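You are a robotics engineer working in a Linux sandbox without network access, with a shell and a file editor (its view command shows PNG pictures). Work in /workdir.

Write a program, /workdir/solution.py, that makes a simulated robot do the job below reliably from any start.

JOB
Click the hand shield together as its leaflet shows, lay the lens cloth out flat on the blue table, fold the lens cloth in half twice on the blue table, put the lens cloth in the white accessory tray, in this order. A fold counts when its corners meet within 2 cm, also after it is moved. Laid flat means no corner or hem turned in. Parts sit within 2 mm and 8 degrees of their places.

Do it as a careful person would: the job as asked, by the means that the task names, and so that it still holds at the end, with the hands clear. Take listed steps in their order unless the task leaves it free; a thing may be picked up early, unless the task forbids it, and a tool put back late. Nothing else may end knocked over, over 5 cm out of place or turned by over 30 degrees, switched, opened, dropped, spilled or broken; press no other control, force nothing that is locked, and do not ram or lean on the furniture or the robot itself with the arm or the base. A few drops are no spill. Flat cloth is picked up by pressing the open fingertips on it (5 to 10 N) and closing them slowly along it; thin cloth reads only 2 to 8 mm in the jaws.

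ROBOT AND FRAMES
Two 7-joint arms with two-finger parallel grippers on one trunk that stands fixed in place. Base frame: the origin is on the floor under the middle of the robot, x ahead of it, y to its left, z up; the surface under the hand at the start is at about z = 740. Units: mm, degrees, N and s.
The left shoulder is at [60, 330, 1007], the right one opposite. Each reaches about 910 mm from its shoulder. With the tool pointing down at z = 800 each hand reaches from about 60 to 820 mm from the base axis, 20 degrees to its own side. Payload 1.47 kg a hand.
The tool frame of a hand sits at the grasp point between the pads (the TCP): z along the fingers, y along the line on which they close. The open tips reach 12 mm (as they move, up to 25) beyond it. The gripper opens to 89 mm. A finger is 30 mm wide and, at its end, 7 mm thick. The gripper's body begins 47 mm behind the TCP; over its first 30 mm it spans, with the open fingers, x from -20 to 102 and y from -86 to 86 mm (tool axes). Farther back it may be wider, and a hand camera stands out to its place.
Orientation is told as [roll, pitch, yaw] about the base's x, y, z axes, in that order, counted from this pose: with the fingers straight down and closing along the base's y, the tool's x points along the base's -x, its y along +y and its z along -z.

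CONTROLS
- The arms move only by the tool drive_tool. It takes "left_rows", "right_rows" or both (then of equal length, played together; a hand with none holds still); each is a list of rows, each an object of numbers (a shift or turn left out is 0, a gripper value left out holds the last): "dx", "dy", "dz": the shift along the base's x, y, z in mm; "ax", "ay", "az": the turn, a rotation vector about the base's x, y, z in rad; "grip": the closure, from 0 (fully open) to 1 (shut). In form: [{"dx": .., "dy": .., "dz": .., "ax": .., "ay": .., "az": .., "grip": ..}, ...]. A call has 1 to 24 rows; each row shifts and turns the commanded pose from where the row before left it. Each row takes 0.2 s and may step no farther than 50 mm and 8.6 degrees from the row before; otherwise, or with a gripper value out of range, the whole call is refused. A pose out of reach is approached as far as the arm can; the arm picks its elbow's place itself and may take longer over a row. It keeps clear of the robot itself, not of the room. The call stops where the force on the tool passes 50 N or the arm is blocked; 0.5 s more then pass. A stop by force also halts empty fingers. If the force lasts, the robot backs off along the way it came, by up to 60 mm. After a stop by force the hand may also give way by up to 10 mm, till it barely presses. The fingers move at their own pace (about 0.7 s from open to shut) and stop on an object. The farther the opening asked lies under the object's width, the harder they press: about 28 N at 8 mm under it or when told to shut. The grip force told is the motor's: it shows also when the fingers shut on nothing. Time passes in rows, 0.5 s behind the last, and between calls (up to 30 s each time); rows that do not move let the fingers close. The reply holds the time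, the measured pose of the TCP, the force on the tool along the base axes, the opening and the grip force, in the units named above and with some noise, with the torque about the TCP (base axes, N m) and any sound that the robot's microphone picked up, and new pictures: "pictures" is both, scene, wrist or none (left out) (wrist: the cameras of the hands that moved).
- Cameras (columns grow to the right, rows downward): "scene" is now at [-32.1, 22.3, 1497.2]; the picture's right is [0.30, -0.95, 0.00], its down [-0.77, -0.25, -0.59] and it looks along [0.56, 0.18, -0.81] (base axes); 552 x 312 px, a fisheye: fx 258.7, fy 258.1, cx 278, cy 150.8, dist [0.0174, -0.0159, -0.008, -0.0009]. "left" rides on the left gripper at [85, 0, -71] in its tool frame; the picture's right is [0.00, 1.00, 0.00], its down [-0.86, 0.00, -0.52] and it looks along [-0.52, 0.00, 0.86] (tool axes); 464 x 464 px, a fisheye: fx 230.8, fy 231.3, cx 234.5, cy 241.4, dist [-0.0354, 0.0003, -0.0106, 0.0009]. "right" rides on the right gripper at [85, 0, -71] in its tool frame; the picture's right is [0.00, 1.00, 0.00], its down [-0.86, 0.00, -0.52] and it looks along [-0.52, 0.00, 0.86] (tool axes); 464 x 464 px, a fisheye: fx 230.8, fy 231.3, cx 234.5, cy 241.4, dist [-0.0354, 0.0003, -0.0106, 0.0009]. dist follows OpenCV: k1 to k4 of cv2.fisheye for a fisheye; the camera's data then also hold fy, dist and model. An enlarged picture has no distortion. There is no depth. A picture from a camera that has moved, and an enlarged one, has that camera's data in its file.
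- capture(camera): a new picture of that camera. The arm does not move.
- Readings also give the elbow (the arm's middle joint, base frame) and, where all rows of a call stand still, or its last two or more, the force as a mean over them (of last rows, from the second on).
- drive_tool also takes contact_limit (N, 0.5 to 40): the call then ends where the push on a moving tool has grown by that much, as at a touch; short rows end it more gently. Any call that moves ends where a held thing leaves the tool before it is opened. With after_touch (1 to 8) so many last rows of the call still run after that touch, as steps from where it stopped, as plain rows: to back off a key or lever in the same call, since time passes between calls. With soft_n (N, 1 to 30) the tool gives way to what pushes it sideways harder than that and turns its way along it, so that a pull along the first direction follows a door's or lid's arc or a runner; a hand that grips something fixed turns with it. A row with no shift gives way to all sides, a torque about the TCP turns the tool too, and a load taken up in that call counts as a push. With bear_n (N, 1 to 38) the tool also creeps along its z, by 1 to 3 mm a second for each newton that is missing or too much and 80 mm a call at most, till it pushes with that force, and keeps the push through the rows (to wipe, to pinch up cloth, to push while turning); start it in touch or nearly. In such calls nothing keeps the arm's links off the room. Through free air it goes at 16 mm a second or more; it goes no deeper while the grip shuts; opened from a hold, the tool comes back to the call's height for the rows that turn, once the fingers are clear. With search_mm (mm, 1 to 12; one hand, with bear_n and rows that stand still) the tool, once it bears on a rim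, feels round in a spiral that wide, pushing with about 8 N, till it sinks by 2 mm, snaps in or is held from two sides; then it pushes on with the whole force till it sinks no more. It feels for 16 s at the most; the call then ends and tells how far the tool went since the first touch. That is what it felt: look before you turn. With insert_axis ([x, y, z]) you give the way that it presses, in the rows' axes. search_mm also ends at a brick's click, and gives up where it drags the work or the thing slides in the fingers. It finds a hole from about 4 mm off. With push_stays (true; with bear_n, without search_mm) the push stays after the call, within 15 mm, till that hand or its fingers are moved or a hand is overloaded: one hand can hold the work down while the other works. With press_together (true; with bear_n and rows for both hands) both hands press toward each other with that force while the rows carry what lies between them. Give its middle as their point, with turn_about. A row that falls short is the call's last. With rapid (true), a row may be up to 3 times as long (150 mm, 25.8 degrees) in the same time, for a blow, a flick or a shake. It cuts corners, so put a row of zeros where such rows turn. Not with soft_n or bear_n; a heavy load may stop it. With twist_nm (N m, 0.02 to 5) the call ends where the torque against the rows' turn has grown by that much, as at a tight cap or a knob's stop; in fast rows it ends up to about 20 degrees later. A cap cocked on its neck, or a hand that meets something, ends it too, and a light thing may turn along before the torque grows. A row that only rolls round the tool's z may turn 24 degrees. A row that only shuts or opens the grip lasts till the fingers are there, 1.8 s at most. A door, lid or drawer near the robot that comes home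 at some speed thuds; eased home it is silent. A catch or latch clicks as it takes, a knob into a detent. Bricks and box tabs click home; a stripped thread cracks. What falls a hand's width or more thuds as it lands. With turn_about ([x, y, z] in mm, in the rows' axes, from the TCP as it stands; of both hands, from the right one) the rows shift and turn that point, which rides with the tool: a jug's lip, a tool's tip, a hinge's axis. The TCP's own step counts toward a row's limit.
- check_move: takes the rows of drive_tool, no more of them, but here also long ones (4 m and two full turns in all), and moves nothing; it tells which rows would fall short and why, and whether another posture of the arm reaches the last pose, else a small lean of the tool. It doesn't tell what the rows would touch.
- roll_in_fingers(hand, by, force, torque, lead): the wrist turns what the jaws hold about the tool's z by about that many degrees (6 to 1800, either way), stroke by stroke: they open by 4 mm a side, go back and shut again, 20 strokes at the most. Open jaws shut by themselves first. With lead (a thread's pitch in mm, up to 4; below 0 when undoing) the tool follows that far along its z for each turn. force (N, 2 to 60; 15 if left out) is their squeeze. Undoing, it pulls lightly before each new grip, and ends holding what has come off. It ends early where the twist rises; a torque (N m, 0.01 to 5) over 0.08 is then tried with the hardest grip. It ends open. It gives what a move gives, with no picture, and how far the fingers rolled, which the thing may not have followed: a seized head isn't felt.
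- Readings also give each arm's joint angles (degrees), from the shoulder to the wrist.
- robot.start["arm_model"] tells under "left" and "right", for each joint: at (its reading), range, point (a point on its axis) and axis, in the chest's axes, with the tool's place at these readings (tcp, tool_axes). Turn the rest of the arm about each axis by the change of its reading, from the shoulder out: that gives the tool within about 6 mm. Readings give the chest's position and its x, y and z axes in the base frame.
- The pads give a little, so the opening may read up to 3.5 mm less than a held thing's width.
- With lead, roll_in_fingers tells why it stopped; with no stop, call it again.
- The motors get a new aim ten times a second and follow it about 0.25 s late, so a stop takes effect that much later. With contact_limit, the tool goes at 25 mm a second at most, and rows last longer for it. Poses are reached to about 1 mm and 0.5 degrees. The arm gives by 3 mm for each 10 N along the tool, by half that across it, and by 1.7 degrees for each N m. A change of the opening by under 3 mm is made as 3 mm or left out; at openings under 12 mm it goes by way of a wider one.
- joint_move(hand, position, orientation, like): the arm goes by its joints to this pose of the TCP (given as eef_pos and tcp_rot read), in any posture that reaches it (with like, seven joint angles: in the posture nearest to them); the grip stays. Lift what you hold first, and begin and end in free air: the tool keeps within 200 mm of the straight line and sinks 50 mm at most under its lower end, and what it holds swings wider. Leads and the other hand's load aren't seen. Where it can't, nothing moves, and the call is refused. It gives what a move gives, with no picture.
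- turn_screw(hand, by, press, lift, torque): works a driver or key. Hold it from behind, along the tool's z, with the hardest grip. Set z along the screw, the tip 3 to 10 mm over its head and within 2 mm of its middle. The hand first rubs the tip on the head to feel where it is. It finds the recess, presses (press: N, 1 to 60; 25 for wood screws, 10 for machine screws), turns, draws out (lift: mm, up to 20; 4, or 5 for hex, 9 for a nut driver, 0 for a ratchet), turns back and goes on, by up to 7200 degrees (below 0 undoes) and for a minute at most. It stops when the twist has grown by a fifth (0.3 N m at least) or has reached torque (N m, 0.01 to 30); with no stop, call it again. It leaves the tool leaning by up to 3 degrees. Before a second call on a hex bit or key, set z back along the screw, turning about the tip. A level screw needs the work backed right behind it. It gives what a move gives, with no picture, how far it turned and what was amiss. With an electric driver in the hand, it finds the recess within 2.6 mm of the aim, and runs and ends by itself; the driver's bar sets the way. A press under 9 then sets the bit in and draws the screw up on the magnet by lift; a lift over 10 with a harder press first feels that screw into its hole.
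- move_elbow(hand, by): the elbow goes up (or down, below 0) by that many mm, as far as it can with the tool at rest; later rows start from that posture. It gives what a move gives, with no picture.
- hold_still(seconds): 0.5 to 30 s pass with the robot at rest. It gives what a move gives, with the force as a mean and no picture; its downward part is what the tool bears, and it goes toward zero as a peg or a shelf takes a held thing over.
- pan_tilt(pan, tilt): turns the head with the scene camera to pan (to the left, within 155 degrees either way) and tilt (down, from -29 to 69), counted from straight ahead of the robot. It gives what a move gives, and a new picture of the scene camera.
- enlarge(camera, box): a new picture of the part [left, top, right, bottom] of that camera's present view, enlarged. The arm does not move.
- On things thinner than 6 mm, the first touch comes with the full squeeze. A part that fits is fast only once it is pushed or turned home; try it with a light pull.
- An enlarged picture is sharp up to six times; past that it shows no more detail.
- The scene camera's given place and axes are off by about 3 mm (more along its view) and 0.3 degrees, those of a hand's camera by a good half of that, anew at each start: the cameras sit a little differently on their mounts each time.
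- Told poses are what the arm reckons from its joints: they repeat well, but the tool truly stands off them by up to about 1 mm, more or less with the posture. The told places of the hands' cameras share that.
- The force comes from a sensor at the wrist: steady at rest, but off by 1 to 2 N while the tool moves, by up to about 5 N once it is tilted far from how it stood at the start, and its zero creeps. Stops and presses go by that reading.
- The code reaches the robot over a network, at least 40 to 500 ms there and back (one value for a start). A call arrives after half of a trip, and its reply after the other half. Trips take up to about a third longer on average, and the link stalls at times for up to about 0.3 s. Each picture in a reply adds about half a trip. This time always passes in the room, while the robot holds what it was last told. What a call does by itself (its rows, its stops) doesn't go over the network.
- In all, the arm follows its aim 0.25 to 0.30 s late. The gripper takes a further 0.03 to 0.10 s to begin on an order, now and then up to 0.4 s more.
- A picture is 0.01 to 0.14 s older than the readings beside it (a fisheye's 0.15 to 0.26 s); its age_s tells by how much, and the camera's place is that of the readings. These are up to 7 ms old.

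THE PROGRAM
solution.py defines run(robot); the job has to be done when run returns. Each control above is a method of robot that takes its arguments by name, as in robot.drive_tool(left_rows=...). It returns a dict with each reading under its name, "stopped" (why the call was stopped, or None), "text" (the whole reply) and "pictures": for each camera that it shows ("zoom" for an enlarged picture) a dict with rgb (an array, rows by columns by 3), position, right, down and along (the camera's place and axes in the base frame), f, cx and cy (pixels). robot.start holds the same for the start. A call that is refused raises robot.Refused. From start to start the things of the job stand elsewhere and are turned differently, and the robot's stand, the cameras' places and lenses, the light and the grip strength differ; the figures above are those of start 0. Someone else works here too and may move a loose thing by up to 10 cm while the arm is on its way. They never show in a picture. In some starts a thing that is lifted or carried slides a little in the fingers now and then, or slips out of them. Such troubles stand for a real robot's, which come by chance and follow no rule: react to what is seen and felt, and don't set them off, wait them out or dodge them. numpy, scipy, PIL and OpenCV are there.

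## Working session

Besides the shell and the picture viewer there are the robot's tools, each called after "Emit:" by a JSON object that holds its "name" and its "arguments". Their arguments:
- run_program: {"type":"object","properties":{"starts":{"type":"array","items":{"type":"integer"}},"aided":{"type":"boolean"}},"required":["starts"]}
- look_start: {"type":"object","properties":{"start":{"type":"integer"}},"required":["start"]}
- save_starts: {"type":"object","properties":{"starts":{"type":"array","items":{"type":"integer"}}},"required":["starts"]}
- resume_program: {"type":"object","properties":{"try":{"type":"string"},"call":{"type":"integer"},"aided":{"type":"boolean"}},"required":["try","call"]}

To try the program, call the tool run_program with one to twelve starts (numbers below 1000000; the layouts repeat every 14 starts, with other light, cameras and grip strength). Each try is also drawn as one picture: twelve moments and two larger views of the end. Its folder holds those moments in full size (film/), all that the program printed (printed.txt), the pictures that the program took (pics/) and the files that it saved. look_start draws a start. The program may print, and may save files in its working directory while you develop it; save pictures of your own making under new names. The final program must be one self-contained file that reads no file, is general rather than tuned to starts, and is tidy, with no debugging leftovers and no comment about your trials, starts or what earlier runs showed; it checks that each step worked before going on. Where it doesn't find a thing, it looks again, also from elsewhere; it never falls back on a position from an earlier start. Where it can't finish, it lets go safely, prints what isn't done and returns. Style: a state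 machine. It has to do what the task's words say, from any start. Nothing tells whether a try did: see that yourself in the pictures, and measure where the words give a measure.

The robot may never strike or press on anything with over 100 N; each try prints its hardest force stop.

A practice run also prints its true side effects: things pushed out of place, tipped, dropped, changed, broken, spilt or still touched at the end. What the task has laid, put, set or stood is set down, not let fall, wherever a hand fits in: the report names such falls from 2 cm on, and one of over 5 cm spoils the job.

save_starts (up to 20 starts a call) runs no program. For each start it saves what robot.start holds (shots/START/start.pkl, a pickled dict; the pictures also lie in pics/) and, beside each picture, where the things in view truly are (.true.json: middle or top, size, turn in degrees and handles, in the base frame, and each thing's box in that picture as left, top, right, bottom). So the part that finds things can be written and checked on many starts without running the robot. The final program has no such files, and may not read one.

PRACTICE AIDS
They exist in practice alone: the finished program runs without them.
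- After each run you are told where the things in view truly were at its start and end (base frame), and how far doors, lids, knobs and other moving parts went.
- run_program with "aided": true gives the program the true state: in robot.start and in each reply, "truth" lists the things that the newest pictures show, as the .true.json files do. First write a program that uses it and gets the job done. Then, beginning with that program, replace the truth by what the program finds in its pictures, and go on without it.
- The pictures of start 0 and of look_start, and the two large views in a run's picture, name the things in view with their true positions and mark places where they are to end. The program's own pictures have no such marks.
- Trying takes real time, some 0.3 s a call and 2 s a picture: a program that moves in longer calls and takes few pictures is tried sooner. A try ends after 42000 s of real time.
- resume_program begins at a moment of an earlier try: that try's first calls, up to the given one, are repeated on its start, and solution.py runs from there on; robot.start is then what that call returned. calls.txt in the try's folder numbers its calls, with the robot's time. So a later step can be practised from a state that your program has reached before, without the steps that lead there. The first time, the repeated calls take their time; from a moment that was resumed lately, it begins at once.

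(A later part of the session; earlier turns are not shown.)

```bash
cd /workdir/dev && wc -l *.py | tail -80 | grep -E 'core|vis|asm|cloth|tray|top|dbg|e2[45]|t21'; cat cloth0.py
```

```text
    34 t21.py
   215 top.py
    86 top_asm.py
    94 tray.py
   245 vis.py
   229 vis_029.py
# ---------------------------------------------------------------- seeing the cloth

SIDE = 300.0


def yellow(rgb):
    r, g, b = shades(rgb)
    return (g - b > 0.16 * g + 4) & (g > 0.7 * r) & (r > 0.95 * g) & ((g - b > 0.36 * g) | (r > 245))


def across(way):
    """A quarter turn to the right."""
    return np.array([way[1], -way[0]])


class Shape:
    """The cloth's outline in a plan."""

    def __init__(self, plan, allowed=True, glare=6.0):
        self.plan = plan
        r, g, b = shades(plan.rgb)
        washed_out = (r - b > -8) & (np.minimum(r, g) > max(205, 0.94 * np.percentile(g, 98))) & (glare > 10)
        sure = biggest(ndimage.binary_opening((yellow(plan.rgb) | washed_out) & plan.seen & allowed, iterations=2))
        pale = (((r - b > 4) & (g > 0.7 * r)) | (np.minimum(r, g) > 248)) & plan.seen & allowed
        self.mask = ndimage.binary_fill_holes(ndimage.binary_dilation(sure, iterations=int(glare / plan.step), mask=pale | sure))
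        self.area = self.mask.sum() * plan.step ** 2
        if self.area < 200:
            raise Trouble("the cloth is not in view")
        contours = cv2.findContours(self.mask.astype(np.uint8), cv2.RETR_EXTERNAL, cv2.CHAIN_APPROX_NONE)[0]
        self.outline = plan.place(max(contours, key=len)[:, 0])
        self.middle = self.centre_of(self.mask)

    def centre_of(self, mask):
        return np.array([self.plan.x[mask].mean(), self.plan.y[mask].mean()])

    def within(self, point, radius):
        return self.mask & (np.hypot(self.plan.x - point[0], self.plan.y - point[1]) < radius)

    def extreme(self, way, near=(0, 0), radius=np.inf):
        """The point of the outline that lies farthest along a way."""
        distance = np.linalg.norm(self.outline - near, axis=1)
        points = self.outline[distance <= max(radius, distance.min() + 10)]
        return points[np.argmax(points @ way)]

    def inward(self, tip):
        return unit(self.centre_of(self.within(tip, 45)) - tip)

    def gap(self, point):
        """How far a point lies outside the cloth."""
        return max(0.0, -cv2.pointPolygonTest(self.outline.astype(np.float32), tuple(map(float, point)), True))

    def rectangle(self):
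        """The corners of the rectangle on which the sides lie: near right, near left, far left, far right."""
        slant = wrap(cv2.minAreaRect(self.outline.astype(np.float32))[2], 90)
        for _ in range(3):
            axes = np.array([heading(slant), heading(slant + 90)])
            local = (self.outline - self.middle) @ axes.T
            ends, turns, weights = np.zeros((2, 2)), [], []
            for k, j in np.ndindex(2, 2):
                along, out = local[:, 1 - k], local[:, k]
                side = (np.abs(along) < 0.7 * np.abs(along).max()) & ((2 * j - 1) * out > 0.5 * ((2 * j - 1) * out).max())
                if side.sum() < 10:
                    raise Trouble("the cloth has no four sides")
                ends[k, j] = np.median(out[side])
                turns.append(np.polyfit(along[side], out[side], 1)[0] * (2 * k - 1))
                weights.append(float(side.sum()) ** 2)
            slant += math.degrees(np.average(turns, weights=weights))
        return np.array([self.middle + [ends[0, i], ends[1, j]] @ axes for i, j in ((0, 0), (0, 1), (1, 1), (1, 0))])

    def misfit(self, corners):
        """How far the cloth stays short of a rectangle's corners and sides, and how far it sticks out of it."""
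        sides = [self.gap(a + s * (b - a)) for a, b in zip(corners, np.roll(corners, 1, 0)) for s in np.linspace(0.15, 0.85, 12)]
        out = -min(cv2.pointPolygonTest(corners.astype(np.float32), tuple(map(float, p)), True) for p in self.outline[::3])
        return max(self.gap(corner) for corner in corners), max(sides), out

    def middles(self, corners):
        """The points of the right and the left side that lie halfway between the near and the far hem."""
        axes = np.array([unit(corners[3] - corners[0]), unit(corners[1] - corners[0])])
        ahead, aside = axes @ (self.outline - corners[0]).T
        depth, width, _ = measures(corners)
        points = []
        for inside in (aside, width - aside):
            lane = np.abs(inside - 30) < 15
            half = (np.median(ahead[lane & (ahead < depth / 2)]) + np.median(ahead[lane & (ahead > depth / 2)])) / 2
            points.append(corners[0] + [half, np.median(aside[(np.abs(ahead - half) < 25) & (inside < 40)])] @ axes)
        return points

    def foothold(self, target, opening, yaw, lean, allowed):
        """The place nearest to the target at which the low edges of both fingertips stand on the cloth."""
        plan = self.plan
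        reach = int((opening / 2 + 16) / plan.step)
        grid = np.moveaxis(np.mgrid[-reach:reach + 1, -reach:reach + 1], 0, 2) * plan.step
        ahead, aside = grid @ heading(yaw - 180) * np.sign(lean), grid @ heading(yaw + 90)
        cost = np.where(self.mask & allowed, np.hypot(plan.x - target[0], plan.y - target[1]), np.inf)
        for finger in (aside - opening / 2, -aside - opening / 2):
            sole = ((ahead >= -2) & (ahead <= 6) & (finger >= -2) & (finger <= 7)).astype(np.float32)
            cover = cv2.filter2D(self.mask.astype(np.float32), -1, sole / sole.sum(), borderType=cv2.BORDER_CONSTANT)
            cost += 90 * np.maximum(0.92 - cover, 0)
        cell = np.unravel_index(cost.argmin(), cost.shape)
        if np.isinf(cost[cell]):
            raise Trouble("the fingertips find no room on the cloth")
        return np.array([plan.x[cell], plan.y[cell]])


def measures(corners):
    """A rectangle's depth, width and slant."""
    return length(corners[3] - corners[0]), length(corners[1] - corners[0]), bearing(corners[3] - corners[0])


def hem_near(pic, point, outward):
    """Where a close picture shows the hem that passes near a point."""
    outs, asides = np.arange(-14, 14, 0.2), np.arange(-16, 17.0)
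    spots = at(point, TABLE + 1.5) + outs[:, None, None] * at(outward, 0) + asides[:, None] * at(across(outward), 0)
    r, _, b = (shade.reshape(spots.shape[:2]) for shade in colours(pic, spots.reshape(-1, 3)))
    fall = -ndimage.gaussian_filter1d(r - b, 2, axis=0, order=1)
    out = np.median(outs[fall.argmax(0)])
    return point + out * outward if np.median(fall.max(0)) > 3 and abs(out) < 9 else point


# ---------------------------------------------------------------- handling cloth

TIP = 25.0
WRIST_REACH = 622.0


def stance(tip, yaw, lean=0.0, toward=0.0):
    """How a hand stands: the middle of its fingertips, its yaw, and its lean as a vector."""
    return np.r_[tip, yaw, lean * heading(toward)]


def shifted(place, dx=0.0, dy=0.0, dz=0.0):
    return place + [dx, dy, dz, 0, 0, 0]


def axes_at(place):
    return tool(place[3], length(place[4:]), bearing(place[4:]))


def azimuth(arm, point):
    return bearing(np.asarray(point[:2]) - arm.model.shoulder[:2])


def wrist_distance(arm, tip, along):
    flange = tip - 272 * along - arm.model.shoulder
    return length(flange - 76 * unit(flange - along * (flange @ along)))


def pose_at(arm, place):
    """The tool's position and axes for a stance, leant outward as far as the reach asks for."""
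    best = None
    for extra in range(70):
        axes = axes_at(place + np.r_[0, 0, 0, 0, extra * heading(azimuth(arm, place))])
        distance = wrist_distance(arm, place[:3], axes[:, 2])
        if best is None or distance < best[0] - 0.3:
            best = distance, axes
        if distance <= WRIST_REACH:
            break
    return place[:3] - TIP * best[1][:, 2], best[1]


def tip_of(arm):
    return arm.aim + TIP * arm.aim_axes[:, 2]


def stance_from(tip, axes, yaw):
    """The stance with these axes, its yaw told within half a turn of this one."""
    lean, toward = math.degrees(math.acos(min(1, -axes[2, 2]))), bearing(axes[:, 2])
    upright = turn(at(heading(toward - 90), 0), -lean) @ axes[:, 0]
    return stance(tip, yaw + wrap(bearing(upright) + 180 - yaw), lean, toward)


def stance_of(arm, yaw=230.0):
    return stance_from(tip_of(arm), arm.aim_axes, yaw)


def footing(arm, contact, yaw, lean):
    """The stance in which the low edge of the fingertips stands on the contact. A positive lean raises the camera."""
    def leant(by):
        return stance(at(contact, TABLE) + 14 * np.sign(by) * tool(yaw, by, yaw - 180)[:, 0], yaw, by, yaw - 180)

    while 0 < lean < 48 and wrist_distance(arm, leant(lean)[:3], axes_at(leant(lean))[:, 2]) > WRIST_REACH - 1:
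        lean += 1
    return leant(lean)


def follow(paths, speed=220.0, opening=None, **options):
    """Take each hand through its stances, the hands in step."""
    plan = {arm: [] for arm in paths}
    last = {arm: stance_of(arm, path[0][3]) for arm, path in paths.items()}
    for goals in zip(*paths.values()):
        legs = {arm: goal - last[arm] for arm, goal in zip(paths, goals)}
        count = max(math.ceil(max(length(leg[:3]) / (0.2 * speed), length(leg[3:]) / 7.8, 1)) for leg in legs.values())
        for share in np.arange(1, count + 1) / count:
            poses = {arm: pose_at(arm, last[arm] + share * leg) for arm, leg in legs.items()}
            parts = max(math.ceil(max(length(position - arm.aim) / 49.5, length(rotvec(axes @ arm.aim_axes.T)) / 0.148, 1))
                        for arm, (position, axes) in poses.items())
            for arm, pose in poses.items():
                plan[arm] += arm.rows(*pose, opening, count=parts)
        last = dict(zip(paths, goals))
    return next(iter(paths)).rig.drive(plan, **options)


def poised(place, opening, height=4.0):
    """The stance that holds the opened fingertips so high over their place; they shorten as they open."""
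    short = TIP - np.interp(opening, [0, 28, 51, 63, 75, 88], [24.7, 25.2, 22.9, 20.6, 17.6, 12.6])
    return shifted(place, *(short * axes_at(place)[:, 2] + height * UP))


def press(arms, force, rows=3 * [{}]):
    """Bear down on the table while the rows play."""
    arms[0].rig.drive({arm: rows for arm in arms}, bear_n=force, insert_axis=[0, 0, -1])


def reaches(arm, point):
    """Whether the hand can stand on a point of the table."""
    place = footing(arm, point, 180 + azimuth(arm, point), 47)
    return wrist_distance(arm, place[:3], axes_at(place)[:, 2]) <= WRIST_REACH + 3


def has_cloth(arm):
    return 0.25 < arm.opening < 20 and arm.reading("grasp_force") > 1


def settle(places, opening):
    """Bring the opened fingertips down to just over their places."""
    follow({arm: [poised(place, opening, 28), poised(place, opening)] for arm, place in places.items()}, opening=opening)


def shut(arms):
    arms[0].rig.drive({arm: [{"grip": 1.0}, {}] for arm in arms})


def pinch(places, opening):
    """Press the open fingertips on the cloth, close them along it and lift a little: the hands that have got too little."""
    arms = list(places)
    settle(places, opening)
    press(arms, 8)
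    with suppress(Slip):
        shut(arms)
        arms[0].rig.drive({arm: arm.rows(arm.aim + 12 * UP, count=2) for arm in arms})
    for arm in arms:
        arm.sync()
    return [arm for arm in arms if arm.opening < 1.2]


def rub(arm, place, opening, shift, spin=0.0):
    """Press lightly on the cloth with open fingers, and move what they stand on."""
    follow({arm: [shifted(place, dz=60)]}, opening=opening)
    settle({arm: place}, opening)
    press([arm], 3)
    press([arm], 3, arm.rows(arm.aim + at(shift, 0), turn(UP, spin) @ arm.aim_axes, speed=90 if length(shift) > 20 else 25) + STILL[:1])
    arm.move(arm.aim + 35 * UP)


def let_go(arms, opening=26.0):
    """Open a little, draw the fingers off along themselves and rise."""
    arms[0].rig.drive({arm: arm.rows(opening=opening) + [{}] + arm.rows(arm.aim - 30 * arm.aim_axes[:, 2], speed=80)
                       + arm.rows(arm.aim + 40 * UP) for arm in arms})


def look_over(arm, point, height):
    """Hold the hand's camera high over a point."""
    for lean in (6, 12, 20, 28, 36):
        axes = tool(180, lean, 0)
        position = at(point, TABLE + height) - axes @ CAMERA_IN_TOOL + [0.7 * height * math.tan(math.radians(8 - lean)), 0, 0]
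        if wrist_distance(arm, position + TIP * axes[:, 2], axes[:, 2]) <= WRIST_REACH:
            break
    arm.travel(position, axes)
    return arm.look()
```

```bash
cd /workdir/dev && cat cloth.py
```

```text
# ---------------------------------------------------------------- the lens cloth

class Cloth:
    """Spreading the lens cloth, folding it and drawing it into the tray."""

    def __init__(self, rig, zone, tray):
        self.rig, self.zone, self.tray, self.left, self.right = rig, zone, tray, rig.left, rig.right
        self.outward = azimuth(self.right, zone(60, 60))
        self.shape, self.corners, self.slack = None, None, 0

    # ---- looking

    def clear_right(self):
        """Take the right hand out of the picture and out of the left arm's way."""
        now, zone = stance_of(self.right), self.zone
        if now[1] > zone(0, -200)[1] or now[2] < TABLE + 200:
            follow({self.right: [shifted(now, dy=-25, dz=max(0, TABLE + 115 - now[2])), stance(zone(10, -150, 150), now[3], 15, 90)]})
            self.right.travel(*pose_at(self.right, stance(zone(10, -230, 250), 225)))

    def survey(self):
        """Find the cloth's outline from high up, and the rectangle that it fills, if there is one."""
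        for u, v in ((170, 195), (130, 420), (120, 60)):
            plan = Plan(look_over(self.left, self.zone(u, v), 350), self.zone(u, v), 235, TABLE + 2)
            with suppress(Trouble):
                self.shape = Shape(plan, (plan.y > self.zone(0, -25)[1]) & (plan.x > self.zone(-25, 0)[0]))
                if self.shape.area > 5000:
                    break
        else:
            raise Trouble("the cloth is not in sight")
        self.corners = None
        with suppress(Trouble):
            corners = self.shape.rectangle()
            if abs(self.shape.area / np.prod(measures(corners)[:2]) - 1) < 0.13:
                self.corners = corners

    def see(self, arm, point, half):
        """The cloth round a point, as this hand's camera shows it from nearby."""
        arm.drive(STILL[:1])
        close = half < 80
        plan = Plan(arm.look(square(point, half, TABLE) if close else None), point, half + 10, TABLE + 2, 0.5 if close else 1.0)
        free = (plan.y > self.zone(0, 3)[1]) & (plan.x > self.zone(-12, 0)[0]) & (self.tray.distance(np.dstack([plan.x, plan.y])) > 0)
        return Shape(plan, free if close else plan.y > self.zone(0, 3)[1], 20 if close else 6)

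    def fills(self, depths, widths, slack):
        """Whether the cloth fills a rectangle with sides in these ranges."""
        if self.corners is None:
            return False
        depth, width, _ = measures(self.corners)
        return depths[0] <= depth <= depths[1] and widths[0] <= width <= widths[1] and np.less(self.shape.misfit(self.corners), slack).all()

    @property
    def overhangs(self):
        return self.shape.outline[:, 0].min() < self.zone(-3, 0)[0]

    @property
    def spread_out(self):
        return self.shape.area > 0.5 * SIDE ** 2 and self.fills((170, 320), (215, 320), 50)

    @property
    def flat(self):
        slack = self.slack
        return self.fills((293 - slack, 305), (288 - slack, 303), (9 + slack, 7 + slack / 2, 7 + slack / 2)) and not self.overhangs

    @property
    def halved(self):
        return self.fills((289, 304), (140, 154), (14, 10, 10))

    @property
    def quartered(self):
        return self.fills((135, 172), (135, 172), 22)

    @property
    def side_turned_in(self):
        return not self.fills((225, 320), (280, 308), (30, 20, 20))

    @property
    def placed(self):
        """Whether the spread cloth lies where both hands can work on it."""
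        corners = self.corners
        grasp = (corners[0] + corners[3]) / 2 + [0, 14] if self.flat else corners[0] + 16
        return (not self.overhangs and reaches(self.right, grasp) and abs(measures(corners)[2]) < 18
                and (corners > self.zone(0, 12)).all() and (corners < self.zone(350, 385)).all())

    @property
    def stowed(self):
        pic = self.tray.find()
        self.shape = Shape(Plan(pic, self.tray.pose.origin, 200, TABLE + 8), glare=2)
        self.corners = self.shape.rectangle()
        return self.quartered and self.tray.distance(self.shape.outline).max() < 0

    # ---- holding

    @property
    def span(self):
        return length(tip_of(self.left) - tip_of(self.right))

    def check_hold(self, arms):
        if not all(map(has_cloth, arms)):
            raise Slip("the cloth has slipped from the fingers")

    def both(self, pairs, speed=220.0):
        """Take the right and the left hand through pairs of stances."""
        follow({self.right: [pair[0] for pair in pairs], self.left: [pair[1] for pair in pairs]}, speed)

    def lifted(self, by):
        return [shifted(stance_of(arm), dz=by) for arm in (self.right, self.left)]

    def foothold(self, arm, shape, target, opening, yaw, lean):
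        """The stance for a pinch near a target, with the fingers clear of the front edge, the board and the tray."""
        places = np.dstack([shape.plan.x, shape.plan.y])
        soles = np.array([places + side * (opening / 2 + 8) * heading(yaw + 90) for side in (-1, 0, 1)])
        soles = np.concatenate([soles, soles + 30 * np.sign(lean) * heading(yaw - 180)])
        rim = self.tray.distance(soles)
        room = (soles[:3, ..., 0].min(0) > self.zone(4, 0)[0]) & (soles[..., 1].min(0) > self.zone(0, 11)[1])
        room &= (rim.min(0) > 10) | (rim.max(0) < -14)
        return footing(arm, shape.foothold(target, opening, yaw, lean, room), yaw, lean)

    def take_corners(self, goals):
        """Pinch corners after a closer look. Goals tell for each hand the corner, the way into the cloth, its yaw and its lean."""
        for opening in (41, 48, 56):
            follow({arm: [shifted(footing(arm, tip + 25 * inward, yaw, lean), dz=95)] for arm, (tip, inward, yaw, lean) in goals.items()},
                   opening=opening)
            places = {}
            for arm, (tip, inward, yaw, lean) in goals.items():
                shape = self.see(arm, tip + 15 * inward, 60)
                tip = shape.extreme(-inward, tip, 40)
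                places[arm], goals[arm] = self.foothold(arm, shape, tip, opening, yaw, lean), (tip, shape.inward(tip), yaw, lean)
            goals = {arm: goals[arm] for arm in pinch(places, opening)}
            if not goals:
                return
        raise Trouble("the fingers have not caught the corner")

    def corner(self, way):
        """The outline's corner toward a bearing, and the way into the cloth from there."""
        tip = self.shape.extreme(heading(way))
        return tip, self.shape.inward(tip)

    def set_down(self):
        """Bring what the hands hold over the table, let go of it and take the right hand away."""
        held = {arm: stance_of(arm) for arm in self.rig.arms if has_cloth(arm)}
        if held:
            ahead = max(0, self.zone(270, 0)[0] - max(place[0] for place in held.values()))
            follow({arm: [shifted(place, dz=max(0, TABLE + 50 - place[2])), shifted(place, ahead, dz=TABLE + 48 - place[2])]
                    for arm, place in held.items()}, 170)
        low = [arm for arm in self.rig.arms if tip_of(arm)[2] < TABLE + 80]
        if low:
            let_go(low, 45)
        self.clear_right()

    # ---- spreading

    def pair(self, u, v, height, span, lean, yaws=(0, 180)):
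        """The stances of the two hands with a hem between them along the front edge."""
        lean = min(lean, np.interp(self.zone.origin[0], [325, 365], [45, 27]))  # close to the trunk, it keeps the arms apart
        return (stance(self.zone(u, v, height), 180 + self.outward + yaws[0], lean, self.outward),
                stance(self.zone(u, v + span, height), yaws[1]))

    def stretch(self):
        """Move the left hand away from the right until the hem between them is taut."""
        left = self.left
        self.check_hold(self.rig.arms)
        taut = left.move(left.aim + [0, max(262 - self.span, 1), 0], speed=60, contact_limit=3.0)["stopped"]
        return self.span - (6 if taut else 0)

    def comb(self, taut=True, yaws=(0, 180), far=290):
        """Hang the cloth beyond the front edge and draw it over that edge, which opens what is turned in."""
        span = np.clip(self.span - 8, 175, 255 if taut else 320)
        self.both([self.pair(20, 55, 290, span, 42, yaws), self.pair(-48, 55, 285, span, 45, yaws)])
        span = self.stretch() if taut else span
        self.both([self.pair(*step, span, lean, yaws) for *step, lean in ((-48, 50, 100, 42), (0, 45, 58, 30), (far, 40, 48, 25))], 170)
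        self.check_hold(self.rig.arms)
        return span

    def loose_end(self, other, toward):
        """The stance for a pinch at the cloth's outermost end, at the one across from it, or at the one toward a bearing."""
        shape, zone = self.shape, self.zone
        out = shape.outline - shape.middle
        reach = np.linalg.norm(out, axis=1) - np.maximum(shape.outline[:, 0] - zone(275, 0)[0], 0)
        if other:
            reach[out @ out[reach.argmax()] > 0] = 0
        tip = shape.outline[reach.argmax()] if toward is None else shape.extreme(heading(toward))
        if shape.area > 0.57 * SIDE ** 2:  # held at a corner, it would hang with two corners together
            tip = shape.extreme(across(unit(shape.middle - tip)), tip, 85)
        places = [self.foothold(self.left, shape, tip, 42, yaw, lean) for yaw in range(120, 300, 30) for lean in (8, -8)]
        return min(places, key=lambda place: length(place[:2] - tip) + max(0, place[0] + 105 * heading(place[3] - 180)[0] - zone(370, 0)[0]))

    def trail(self, other, toward):
        """Lift the cloth by a loose end and draw it over the front edge, so that a corner comes last."""
        left, zone, place = self.left, self.zone, self.loose_end(other, toward)
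        follow({left: [shifted(place, dz=110)]}, opening=42)
        if pinch({left: place}, 42):
            raise Trouble("the fingers have not caught the cloth")
        follow({left: [shifted(place, dz=220)] + [stance(zone(*step), 180) for step in (
            (0, 70, 400), (-60, 30, 380), (-60, 25, 140), (0, 25, 60), (195, 90, 60))]})
        self.check_hold([left])

    def take_tail(self):
        """Draw the trailing cloth on until its last corner lies on the table, and take that with the right hand."""
        left, right, zone = self.left, self.right, self.zone
        follow({right: [stance(zone(*step), 180 + self.outward, 35, self.outward) for step in ((-10, -100, 150), (0, 15, 115))]}, opening=45)
        for _ in range(7):
            shape = self.see(right, zone(80, 95), 120)
            tip = shape.outline[np.argmax(np.linalg.norm(shape.outline - tip_of(left)[:2], axis=1))]
            short = shape.outline[:, 0].min() < zone(14, 0)[0]
            if not short and tip[1] > zone(0, 30)[1]:
                break
            step = at(28 * heading(25 if short else 70), 36 if short else 0)
            follow({left: [shifted(stance_of(left), *step)]}, 120)
        self.check_hold([left])
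        distance, height = length(tip - tip_of(left)[:2]), tip_of(left)[2] - TABLE
        if distance < 145 or distance + 0.75 * height < 235 or not reaches(right, tip + 18 * shape.inward(tip)):
            raise Trouble("no corner trails within reach")
        self.take_corners({right: (tip, shape.inward(tip), 180 + self.outward, 25)})
        if right.opening > 2.65:
            raise Trouble("more than one corner trails")

    def take_next_corner(self):
        """Comb the cloth out, and change the left hand over to the corner that then trails."""
        self.both([self.lifted(50)])
        self.comb(taut=False)
        let_go([self.left], 45)
        self.survey()
        tip, inward = self.corner(-165)
        distance = length(tip - tip_of(self.right)[:2])
        if distance < 135:
            raise Trouble("the cloth is still doubled")
        if distance < 195:
            follow({self.right: [shifted(stance_of(self.right), dy=-10, dz=85)]})
        self.take_corners({self.left: (tip, inward, 180 + np.clip(bearing(inward), -60 if distance > 195 else 0, 45), 12)})
        follow({self.left: [shifted(stance_of(self.left), dy=max(0, 200 - distance), dz=30)]})

    def spread(self):
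        """Comb the cloth out from two neighbouring corners and leave it on the table."""
        self.both([self.lifted(50)])
        self.comb()
        self.set_down()

    def lay_back(self, dab):
        """Lift the cloth by its near corners, lay it toward the robot and let them hang over the front edge.

        With dab, the far hem is first laid down the other way round, which opens it where it is turned under.
        """
        slant, yaws = measures(self.corners)[2], (0, 135)
        self.take_corners({self.right: (*self.corner(slant - 135), 180 + self.outward, 20), self.left: (*self.corner(slant + 135), 135, 12)})
        span = self.span - 4
        self.both([self.lifted(40)])
        self.both([self.pair(150, 48, 220, span, 25, yaws), self.pair(235, 48, 315, span, 25, yaws)])
        span = self.stretch()
        if dab:
            self.both([self.pair(*step, span, 25, yaws) for step in ((90, 48, 310), (140, 48, 270), (250, 48, 140))], 150)
            self.rig.drive({self.left: STILL * 4})
        self.both([self.pair(275, 48, 315, span, 25, yaws)])
        self.both([self.pair(*step, span, lean, yaws) for *step, lean in ((220, 48, 280, 25), (0, 52, 58, 33), (-48, 52, 14, 38))], 150)
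        self.rig.drive({arm: arm.rows(opening=45) + STILL[:1] + arm.rows(arm.aim + [-8, 0, 90]) for arm in self.rig.arms})
        self.clear_right()

    def turn_round(self):
        """Lift the cloth by its right side and comb it out from there, which turns it by a quarter."""
        slant = measures(self.corners)[2]
        self.take_corners({self.right: (*self.corner(slant - 135), 170 + self.outward, 20), self.left: (*self.corner(slant - 45), 135, 12)})
        span = self.span - 12
        right = stance(self.zone(30, 50, 250), 190 + self.outward, 40, self.outward)
        self.both([self.lifted(120), (right, stance(right[:3] + at(span * heading(45), 0), 180))])
        self.comb(yaws=(15, 225), far=285)
        self.set_down()

    def slide(self):
        """Slide the spread cloth to the middle of the zone, drawing it on the line that also turns it straight."""
        depth, width, slant = measures(self.corners)
        axes, centre = np.array([heading(slant), heading(slant + 90)]), self.corners.mean(0)
        hidden = max(0, SIDE - 6 - depth) if self.overhangs else 0
        shift = self.zone(22 + depth / 2 + hidden, 36 + width / 2) - centre
        moment = -math.radians(slant) * (0.38 * SIDE) ** 2
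        if length(shift) < abs(moment) / 190:
            shift = abs(moment) / 190 * unit(shift + [10, 0])
        line = centre + np.clip(moment / length(shift), -95, 95) * across(unit(shift)) + np.arange(200.0)[:, None] * unit(shift)
        beyond = np.maximum(np.abs((line - centre) @ axes.T) - [depth / 2 - 28, width / 2 - 50], 0).sum(1)
        contact = line[np.flatnonzero(beyond <= beyond.min())[-1]]
        contact = np.maximum(contact, self.zone(22, 60))
        rub(self.left, stance(at(contact, TABLE), 180 + slant), 70, shift + math.radians(slant) * across(contact - centre), -slant)

    # ---- folding

    def crease(self, grip, u, v, height, way=90.0, pitch=90.0, roll=0.0):
        """The stances of the two hands that hold a crease from this point of the zone along a bearing."""
        span, pitches = grip
        return [stance_from(at(self.zone(u, v) + far * heading(way), TABLE + height + 14 * math.sin(math.radians(abs(lean)))),
                            turn(at(heading(way), 0), roll) @ tool(way + 180, lean, way), way + 180)
                for far, lean in ((0, min(pitch, pitches[0])), (span, pitches[1]))]

    def hang(self, way, v):
        """Lift the crease and draw the two halves over the front edge. Tells the hands' distance and their leans."""
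        held = self.lifted(0)
        grip = length(held[1][:2] - held[0][:2]) - 2, [place[4:] @ heading(way) for place in held]
        self.both([self.lifted(135), self.crease(grip, 60, v, 160), self.crease(grip, -48, v, 155)], 140)
        self.check_hold(self.rig.arms)
        self.both([self.crease(grip, -48, v, 85), self.crease(grip, 15, v, 68)], 110)
        return grip

    def fold_once(self):
        """Lift the cloth by both ends of its middle line, lay the halves on each other and swing them round to the board."""
        right, left = self.right, self.left
        a, b = self.shape.middles(self.corners)
        line, way = unit(b - a), bearing(b - a)
        places = {right: footing(right, a + 14 * line, way + 180, 30), left: footing(left, b - 8 * line, way + 180, -12)}
        follow({arm: [shifted(place, dz=110)] for arm, place in places.items()})
        if pinch(places, 40):
            raise Trouble("the fingers have not caught the cloth")
        grip = self.hang(way, 95)
        self.both([self.crease(grip, *step) for step in (
            (55, 95, 45, 84), (70, 95, 28, 70), (72, 95, 20, 55, 40), (68, 90, 16, 42, 36, 10),
            (60, 83, 14, 30, 30, 18), (50, 68, 12, 17, 20, 22), (42, 48, 10, 7, 12, 22))], 130)
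        let_go(self.rig.arms)
        self.clear_right()

    def fold_again(self):
        """The same with the strip, which is laid straight ahead. Only at the very hem do the fingers catch both layers."""
        right, left = self.right, self.left
        a, b = self.shape.middles(self.corners)
        line, way = unit(b - a), bearing(b - a)
        place, over = footing(right, a + max(14, self.zone(0, 60)[1] - a[1]) * line, way + 180, 47), footing(left, b, way + 180, 3)
        follow({right: 2 * [shifted(place, dz=110)], left: [shifted(over, dz=130), shifted(over, dz=30)]}, opening=40)
        left.drive(STILL[:1])
        hem = hem_near(left.look(square(b, 30, TABLE)), b, line)
        if pinch({right: place, left: footing(left, hem - 5 * line, way + 180, -12)}, 40):
            raise Trouble("the fingers have not caught the cloth")
        grip = self.hang(way, 55)
        self.both([self.crease(grip, 130, 55, 26), self.crease(grip, 178, 55, 11)], 110)
        let_go(self.rig.arms)
        self.clear_right()

    def stow(self, inset=27, opening=46):
        """Draw the folded cloth by its closed corner, which ties all layers, round to the tray and in along its diagonal."""
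        left, zone, tray = self.left, self.zone, self.tray.pose
        way = bearing(self.corners[3] - self.corners[1])
        place = footing(left, self.corners[3] - inset * heading(way), way + 180, -6)
        left.travel(*pose_at(left, shifted(place, dz=90)))
        if pinch({left: place}, opening):
            raise Trouble("the fingers have not caught the cloth")
        entry = heading(tray.yaw + 135)
        start, end = place[:2], tray.origin[:2] + (85 - inset) * entry
        knots = np.array([start, start + 95 * heading(way + 50), zone(305, 150), zone(305, 290), end - 250 * entry, end])
        points = interpolate.BSpline([0, 0, 0, 0, 0.35, 0.6, 1, 1, 1, 1], knots, 3)(np.linspace(0, 1, 33))
        path = []
        for before, point in zip(points, points[1:]):
            way += math.degrees(length(point - before) / 121 * math.sin(math.radians(bearing(point - before) - way)))
            height = np.interp(length(point - end), [0, 110, 190, 260, 330], [18, 36, 50, 50, 24])
            path.append(stance(at(point, TABLE + height), way + 180, 6, way + 180))
        follow({left: path}, 160)
        self.check_hold([left])
        press([left], 3, [{}, {}, {"grip": grip_for(50)}, {}])
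        left.move(left.aim + 80 * UP)
```

```bash
cd /workdir/dev && cat top.py; cat mk.sh
```

```text
# ---------------------------------------------------------------- the job

SHIELD_STATES = "PREPARE SURVEY_BOARD FIND_PART STAND_GRIP_UP PICK_PART LINE_UP SEAT_PART CHECK_PART CLEAR_HANDS".split()
CLOTH_STATES = "JUDGE_CLOTH SPREAD_CLOTH LAY_BACK TURN_CLOTH SLIDE_CLOTH FOLD_ONCE FOLD_AGAIN STOW_CLOTH FREE_CLOTH".split()
State = Enum("State", SHIELD_STATES + ["MAKE_ROOM"] + CLOTH_STATES + ["RETURN_TRAY", "WITHDRAW", "DONE"])
CLOTH_STEPS = ("lay the lens cloth out flat", "fold it in half", "fold it in half again", "put it in the tray")
PATIENCE = 2600.0


class Job:
    """The state machine. Each state is the method of its name, which gives the next state or raises a Trouble."""

    def __init__(self, robot):
        self.rig = Rig(robot)
        self.shield = self.tray = self.cloth = None
        self.troubles = Counter()
        self.tries = self.rounds = self.slides = self.cloth_steps = 0
        self.passes, self.open_corner = [], None

    def run(self):
        state = State.PREPARE
        while state is not State.DONE:
            try:
                state = getattr(self, state.name.lower())()
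            except (Trouble, self.rig.robot.Refused) as trouble:
                print(f"{state.name}: {trouble}")
                self.troubles[state] += 1
                state = self.recover(state)
        undone = self.undone()
        print("Not done: " + "; ".join(undone) if undone else "The job is done.")

    def recover(self, state):
        """The state that follows a trouble."""
        if state.name in SHIELD_STATES:
            if self.troubles.total() > 30:
                return State.WITHDRAW
            if state is State.PREPARE:
                return state
            again = state in (State.LINE_UP, State.SEAT_PART) and self.shield.holding and not self.rig.snapped
            return State.LINE_UP if again and self.tries < 3 else State.CLEAR_HANDS
        if state.name in CLOTH_STATES:
            lost = max(self.troubles[State.JUDGE_CLOTH], self.troubles[State.FREE_CLOTH]) > 5
            return State.RETURN_TRAY if lost else State.FREE_CLOTH
        if self.troubles[state] < 3:
            return state
        return {State.MAKE_ROOM: State.RETURN_TRAY, State.RETURN_TRAY: State.WITHDRAW, State.WITHDRAW: State.DONE}[state]

    def undone(self):
        steps = [f"put in the {part.model.name}" for part in (self.shield.todo if self.shield else PARTS)]
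        steps += CLOTH_STEPS[self.cloth_steps:]
        if self.tray and self.tray.home and not self.tray.stands_at(self.tray.home):
            steps.append("put the tray back")
        return steps

    # ---- the hand shield

    def prepare(self):
        for arm in self.rig.arms:
            calibrate(arm)
        self.shield = Shield(self.rig)
        self.shield.helper.park()
        return State.SURVEY_BOARD

    def survey_board(self):
        if self.troubles.total() >= 22:
            return State.WITHDRAW
        self.shield.survey()
        self.shield.check()
        return self.next_part()

    def next_part(self):
        return State.FIND_PART if self.shield.todo else State.MAKE_ROOM

    def find_part(self):
        self.shield.find()
        return State.STAND_GRIP_UP if self.shield.part.model is GRIP and self.shield.found.tilt > 45 else State.PICK_PART

    def stand_grip_up(self):
        self.shield.stand_up()
        return State.SURVEY_BOARD

    def pick_part(self):
        self.tries = 0
        return State.SEAT_PART if self.shield.pick() else State.LINE_UP

    def line_up(self):
        tries, self.tries = self.tries, 3
        if not self.shield.size_up():
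            raise Trouble("the part has slid in the fingers")
        self.shield.line_up()
        self.tries = tries + 1
        self.shield.enter()
        return State.SEAT_PART

    def seat_part(self):
        self.shield.seat()
        return State.CHECK_PART

    def check_part(self):
        if not self.shield.check():
            raise Trouble("the part does not sit in its place")
        return self.next_part()

    def clear_hands(self):
        shield = self.shield
        for arm in (shield.arm, shield.helper):
            if arm.loaded and not self.rig.snapped and not (arm is shield.arm and shield.helper.loaded):
                shield.put_back(arm)
            elif arm.position[2] < 1000:
                shield.let_go(arm)
            if arm is shield.helper or shield.helper.loaded:
                arm.park()
        return State.SURVEY_BOARD

    # ---- the lens cloth

    def make_room(self):
        rig = self.rig
        rig.right.park()
        if self.cloth is None:
            zone = Zone(rig.left, self.shield.outline)
            self.tray = Tray(rig, zone)
            self.cloth = Cloth(rig, zone, self.tray)
        self.tray.slide_to(self.tray.aside)
        return State.JUDGE_CLOTH

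    def judge_cloth(self):
        """Look at the cloth and choose what brings it nearer to lying flat."""
        cloth, self.cloth_steps = self.cloth, 0
        if self.rig.last["t"] > PATIENCE:
            return State.RETURN_TRAY
        cloth.survey()
        cloth.slack = min(len(self.passes), 4)
        self.troubles[State.JUDGE_CLOTH] = self.troubles[State.FREE_CLOTH] = 0
        if cloth.spread_out and not cloth.placed and self.slides < 4:
            return State.SLIDE_CLOTH
        self.slides = 0
        if cloth.flat:
            self.cloth_steps = 1
            return State.FOLD_ONCE
        if not cloth.spread_out or len(self.passes) >= 6:
            return State.SPREAD_CLOTH
        laid = [State.LAY_BACK] * (1 if cloth.side_turned_in else 2)
        return State.TURN_CLOTH if self.passes[-len(laid):] == laid else State.LAY_BACK

    def spread_cloth(self):
        toward, self.open_corner = self.open_corner, None
        self.rounds, self.passes = self.rounds + 1, []
        self.cloth.trail(self.rounds % 2 == 0, toward)
        self.cloth.take_tail()
        self.cloth.take_next_corner()
        self.cloth.spread()
        return State.JUDGE_CLOTH

    def lay_back(self):
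        self.passes.append(State.LAY_BACK)
        self.cloth.lay_back(dab=self.passes[-2:] == 2 * [State.LAY_BACK])
        return State.JUDGE_CLOTH

    def turn_cloth(self):
        self.passes.append(State.TURN_CLOTH)
        self.cloth.turn_round()
        return State.JUDGE_CLOTH

    def slide_cloth(self):
        self.slides += 1
        self.cloth.slide()
        return State.JUDGE_CLOTH

    def fold_once(self):
        self.passes = []
        self.cloth.fold_once()
        self.open_corner = 135
        self.cloth.survey()
        if not self.cloth.halved:
            raise Trouble("the halves do not lie on each other")
        self.cloth_steps = 2
        return State.FOLD_AGAIN

    def fold_again(self):
        self.cloth.fold_again()
        self.tray.slide_to(self.tray.aside)
        self.cloth.survey()
        if not self.cloth.quartered:
            raise Trouble("the quarters do not lie on each other")
        self.cloth_steps = 3
        return State.STOW_CLOTH

    def stow_cloth(self):
        self.cloth.stow()
        self.open_corner = -45
        if not self.cloth.stowed:
            raise Trouble("the cloth does not lie folded in the tray")
        self.cloth_steps = 4
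        return State.RETURN_TRAY

    def free_cloth(self):
        self.cloth.set_down()
        return State.JUDGE_CLOTH

    def return_tray(self):
        if self.tray and self.tray.home:
            self.tray.slide_to(self.tray.home)
        return State.WITHDRAW

    def withdraw(self):
        for arm in self.rig.arms:
            if arm.position[2] < TABLE + 120:
                arm.drive(arm.rows(opening=min(arm.opening + 12, 88)) + arm.rows(arm.aim + 90 * UP))
            arm.park()
        return State.DONE


def run(robot):
    Job(robot).run()
#!/bin/bash
# mk.sh [dev files...] : whole program, then the dev hooks and drivers
cd /workdir/dev; cat core.py vis.py asm.py cloth0.py tray.py cloth.py top.py "$@" > ../solution.py; python3 -m py_compile ../solution.py; date
```

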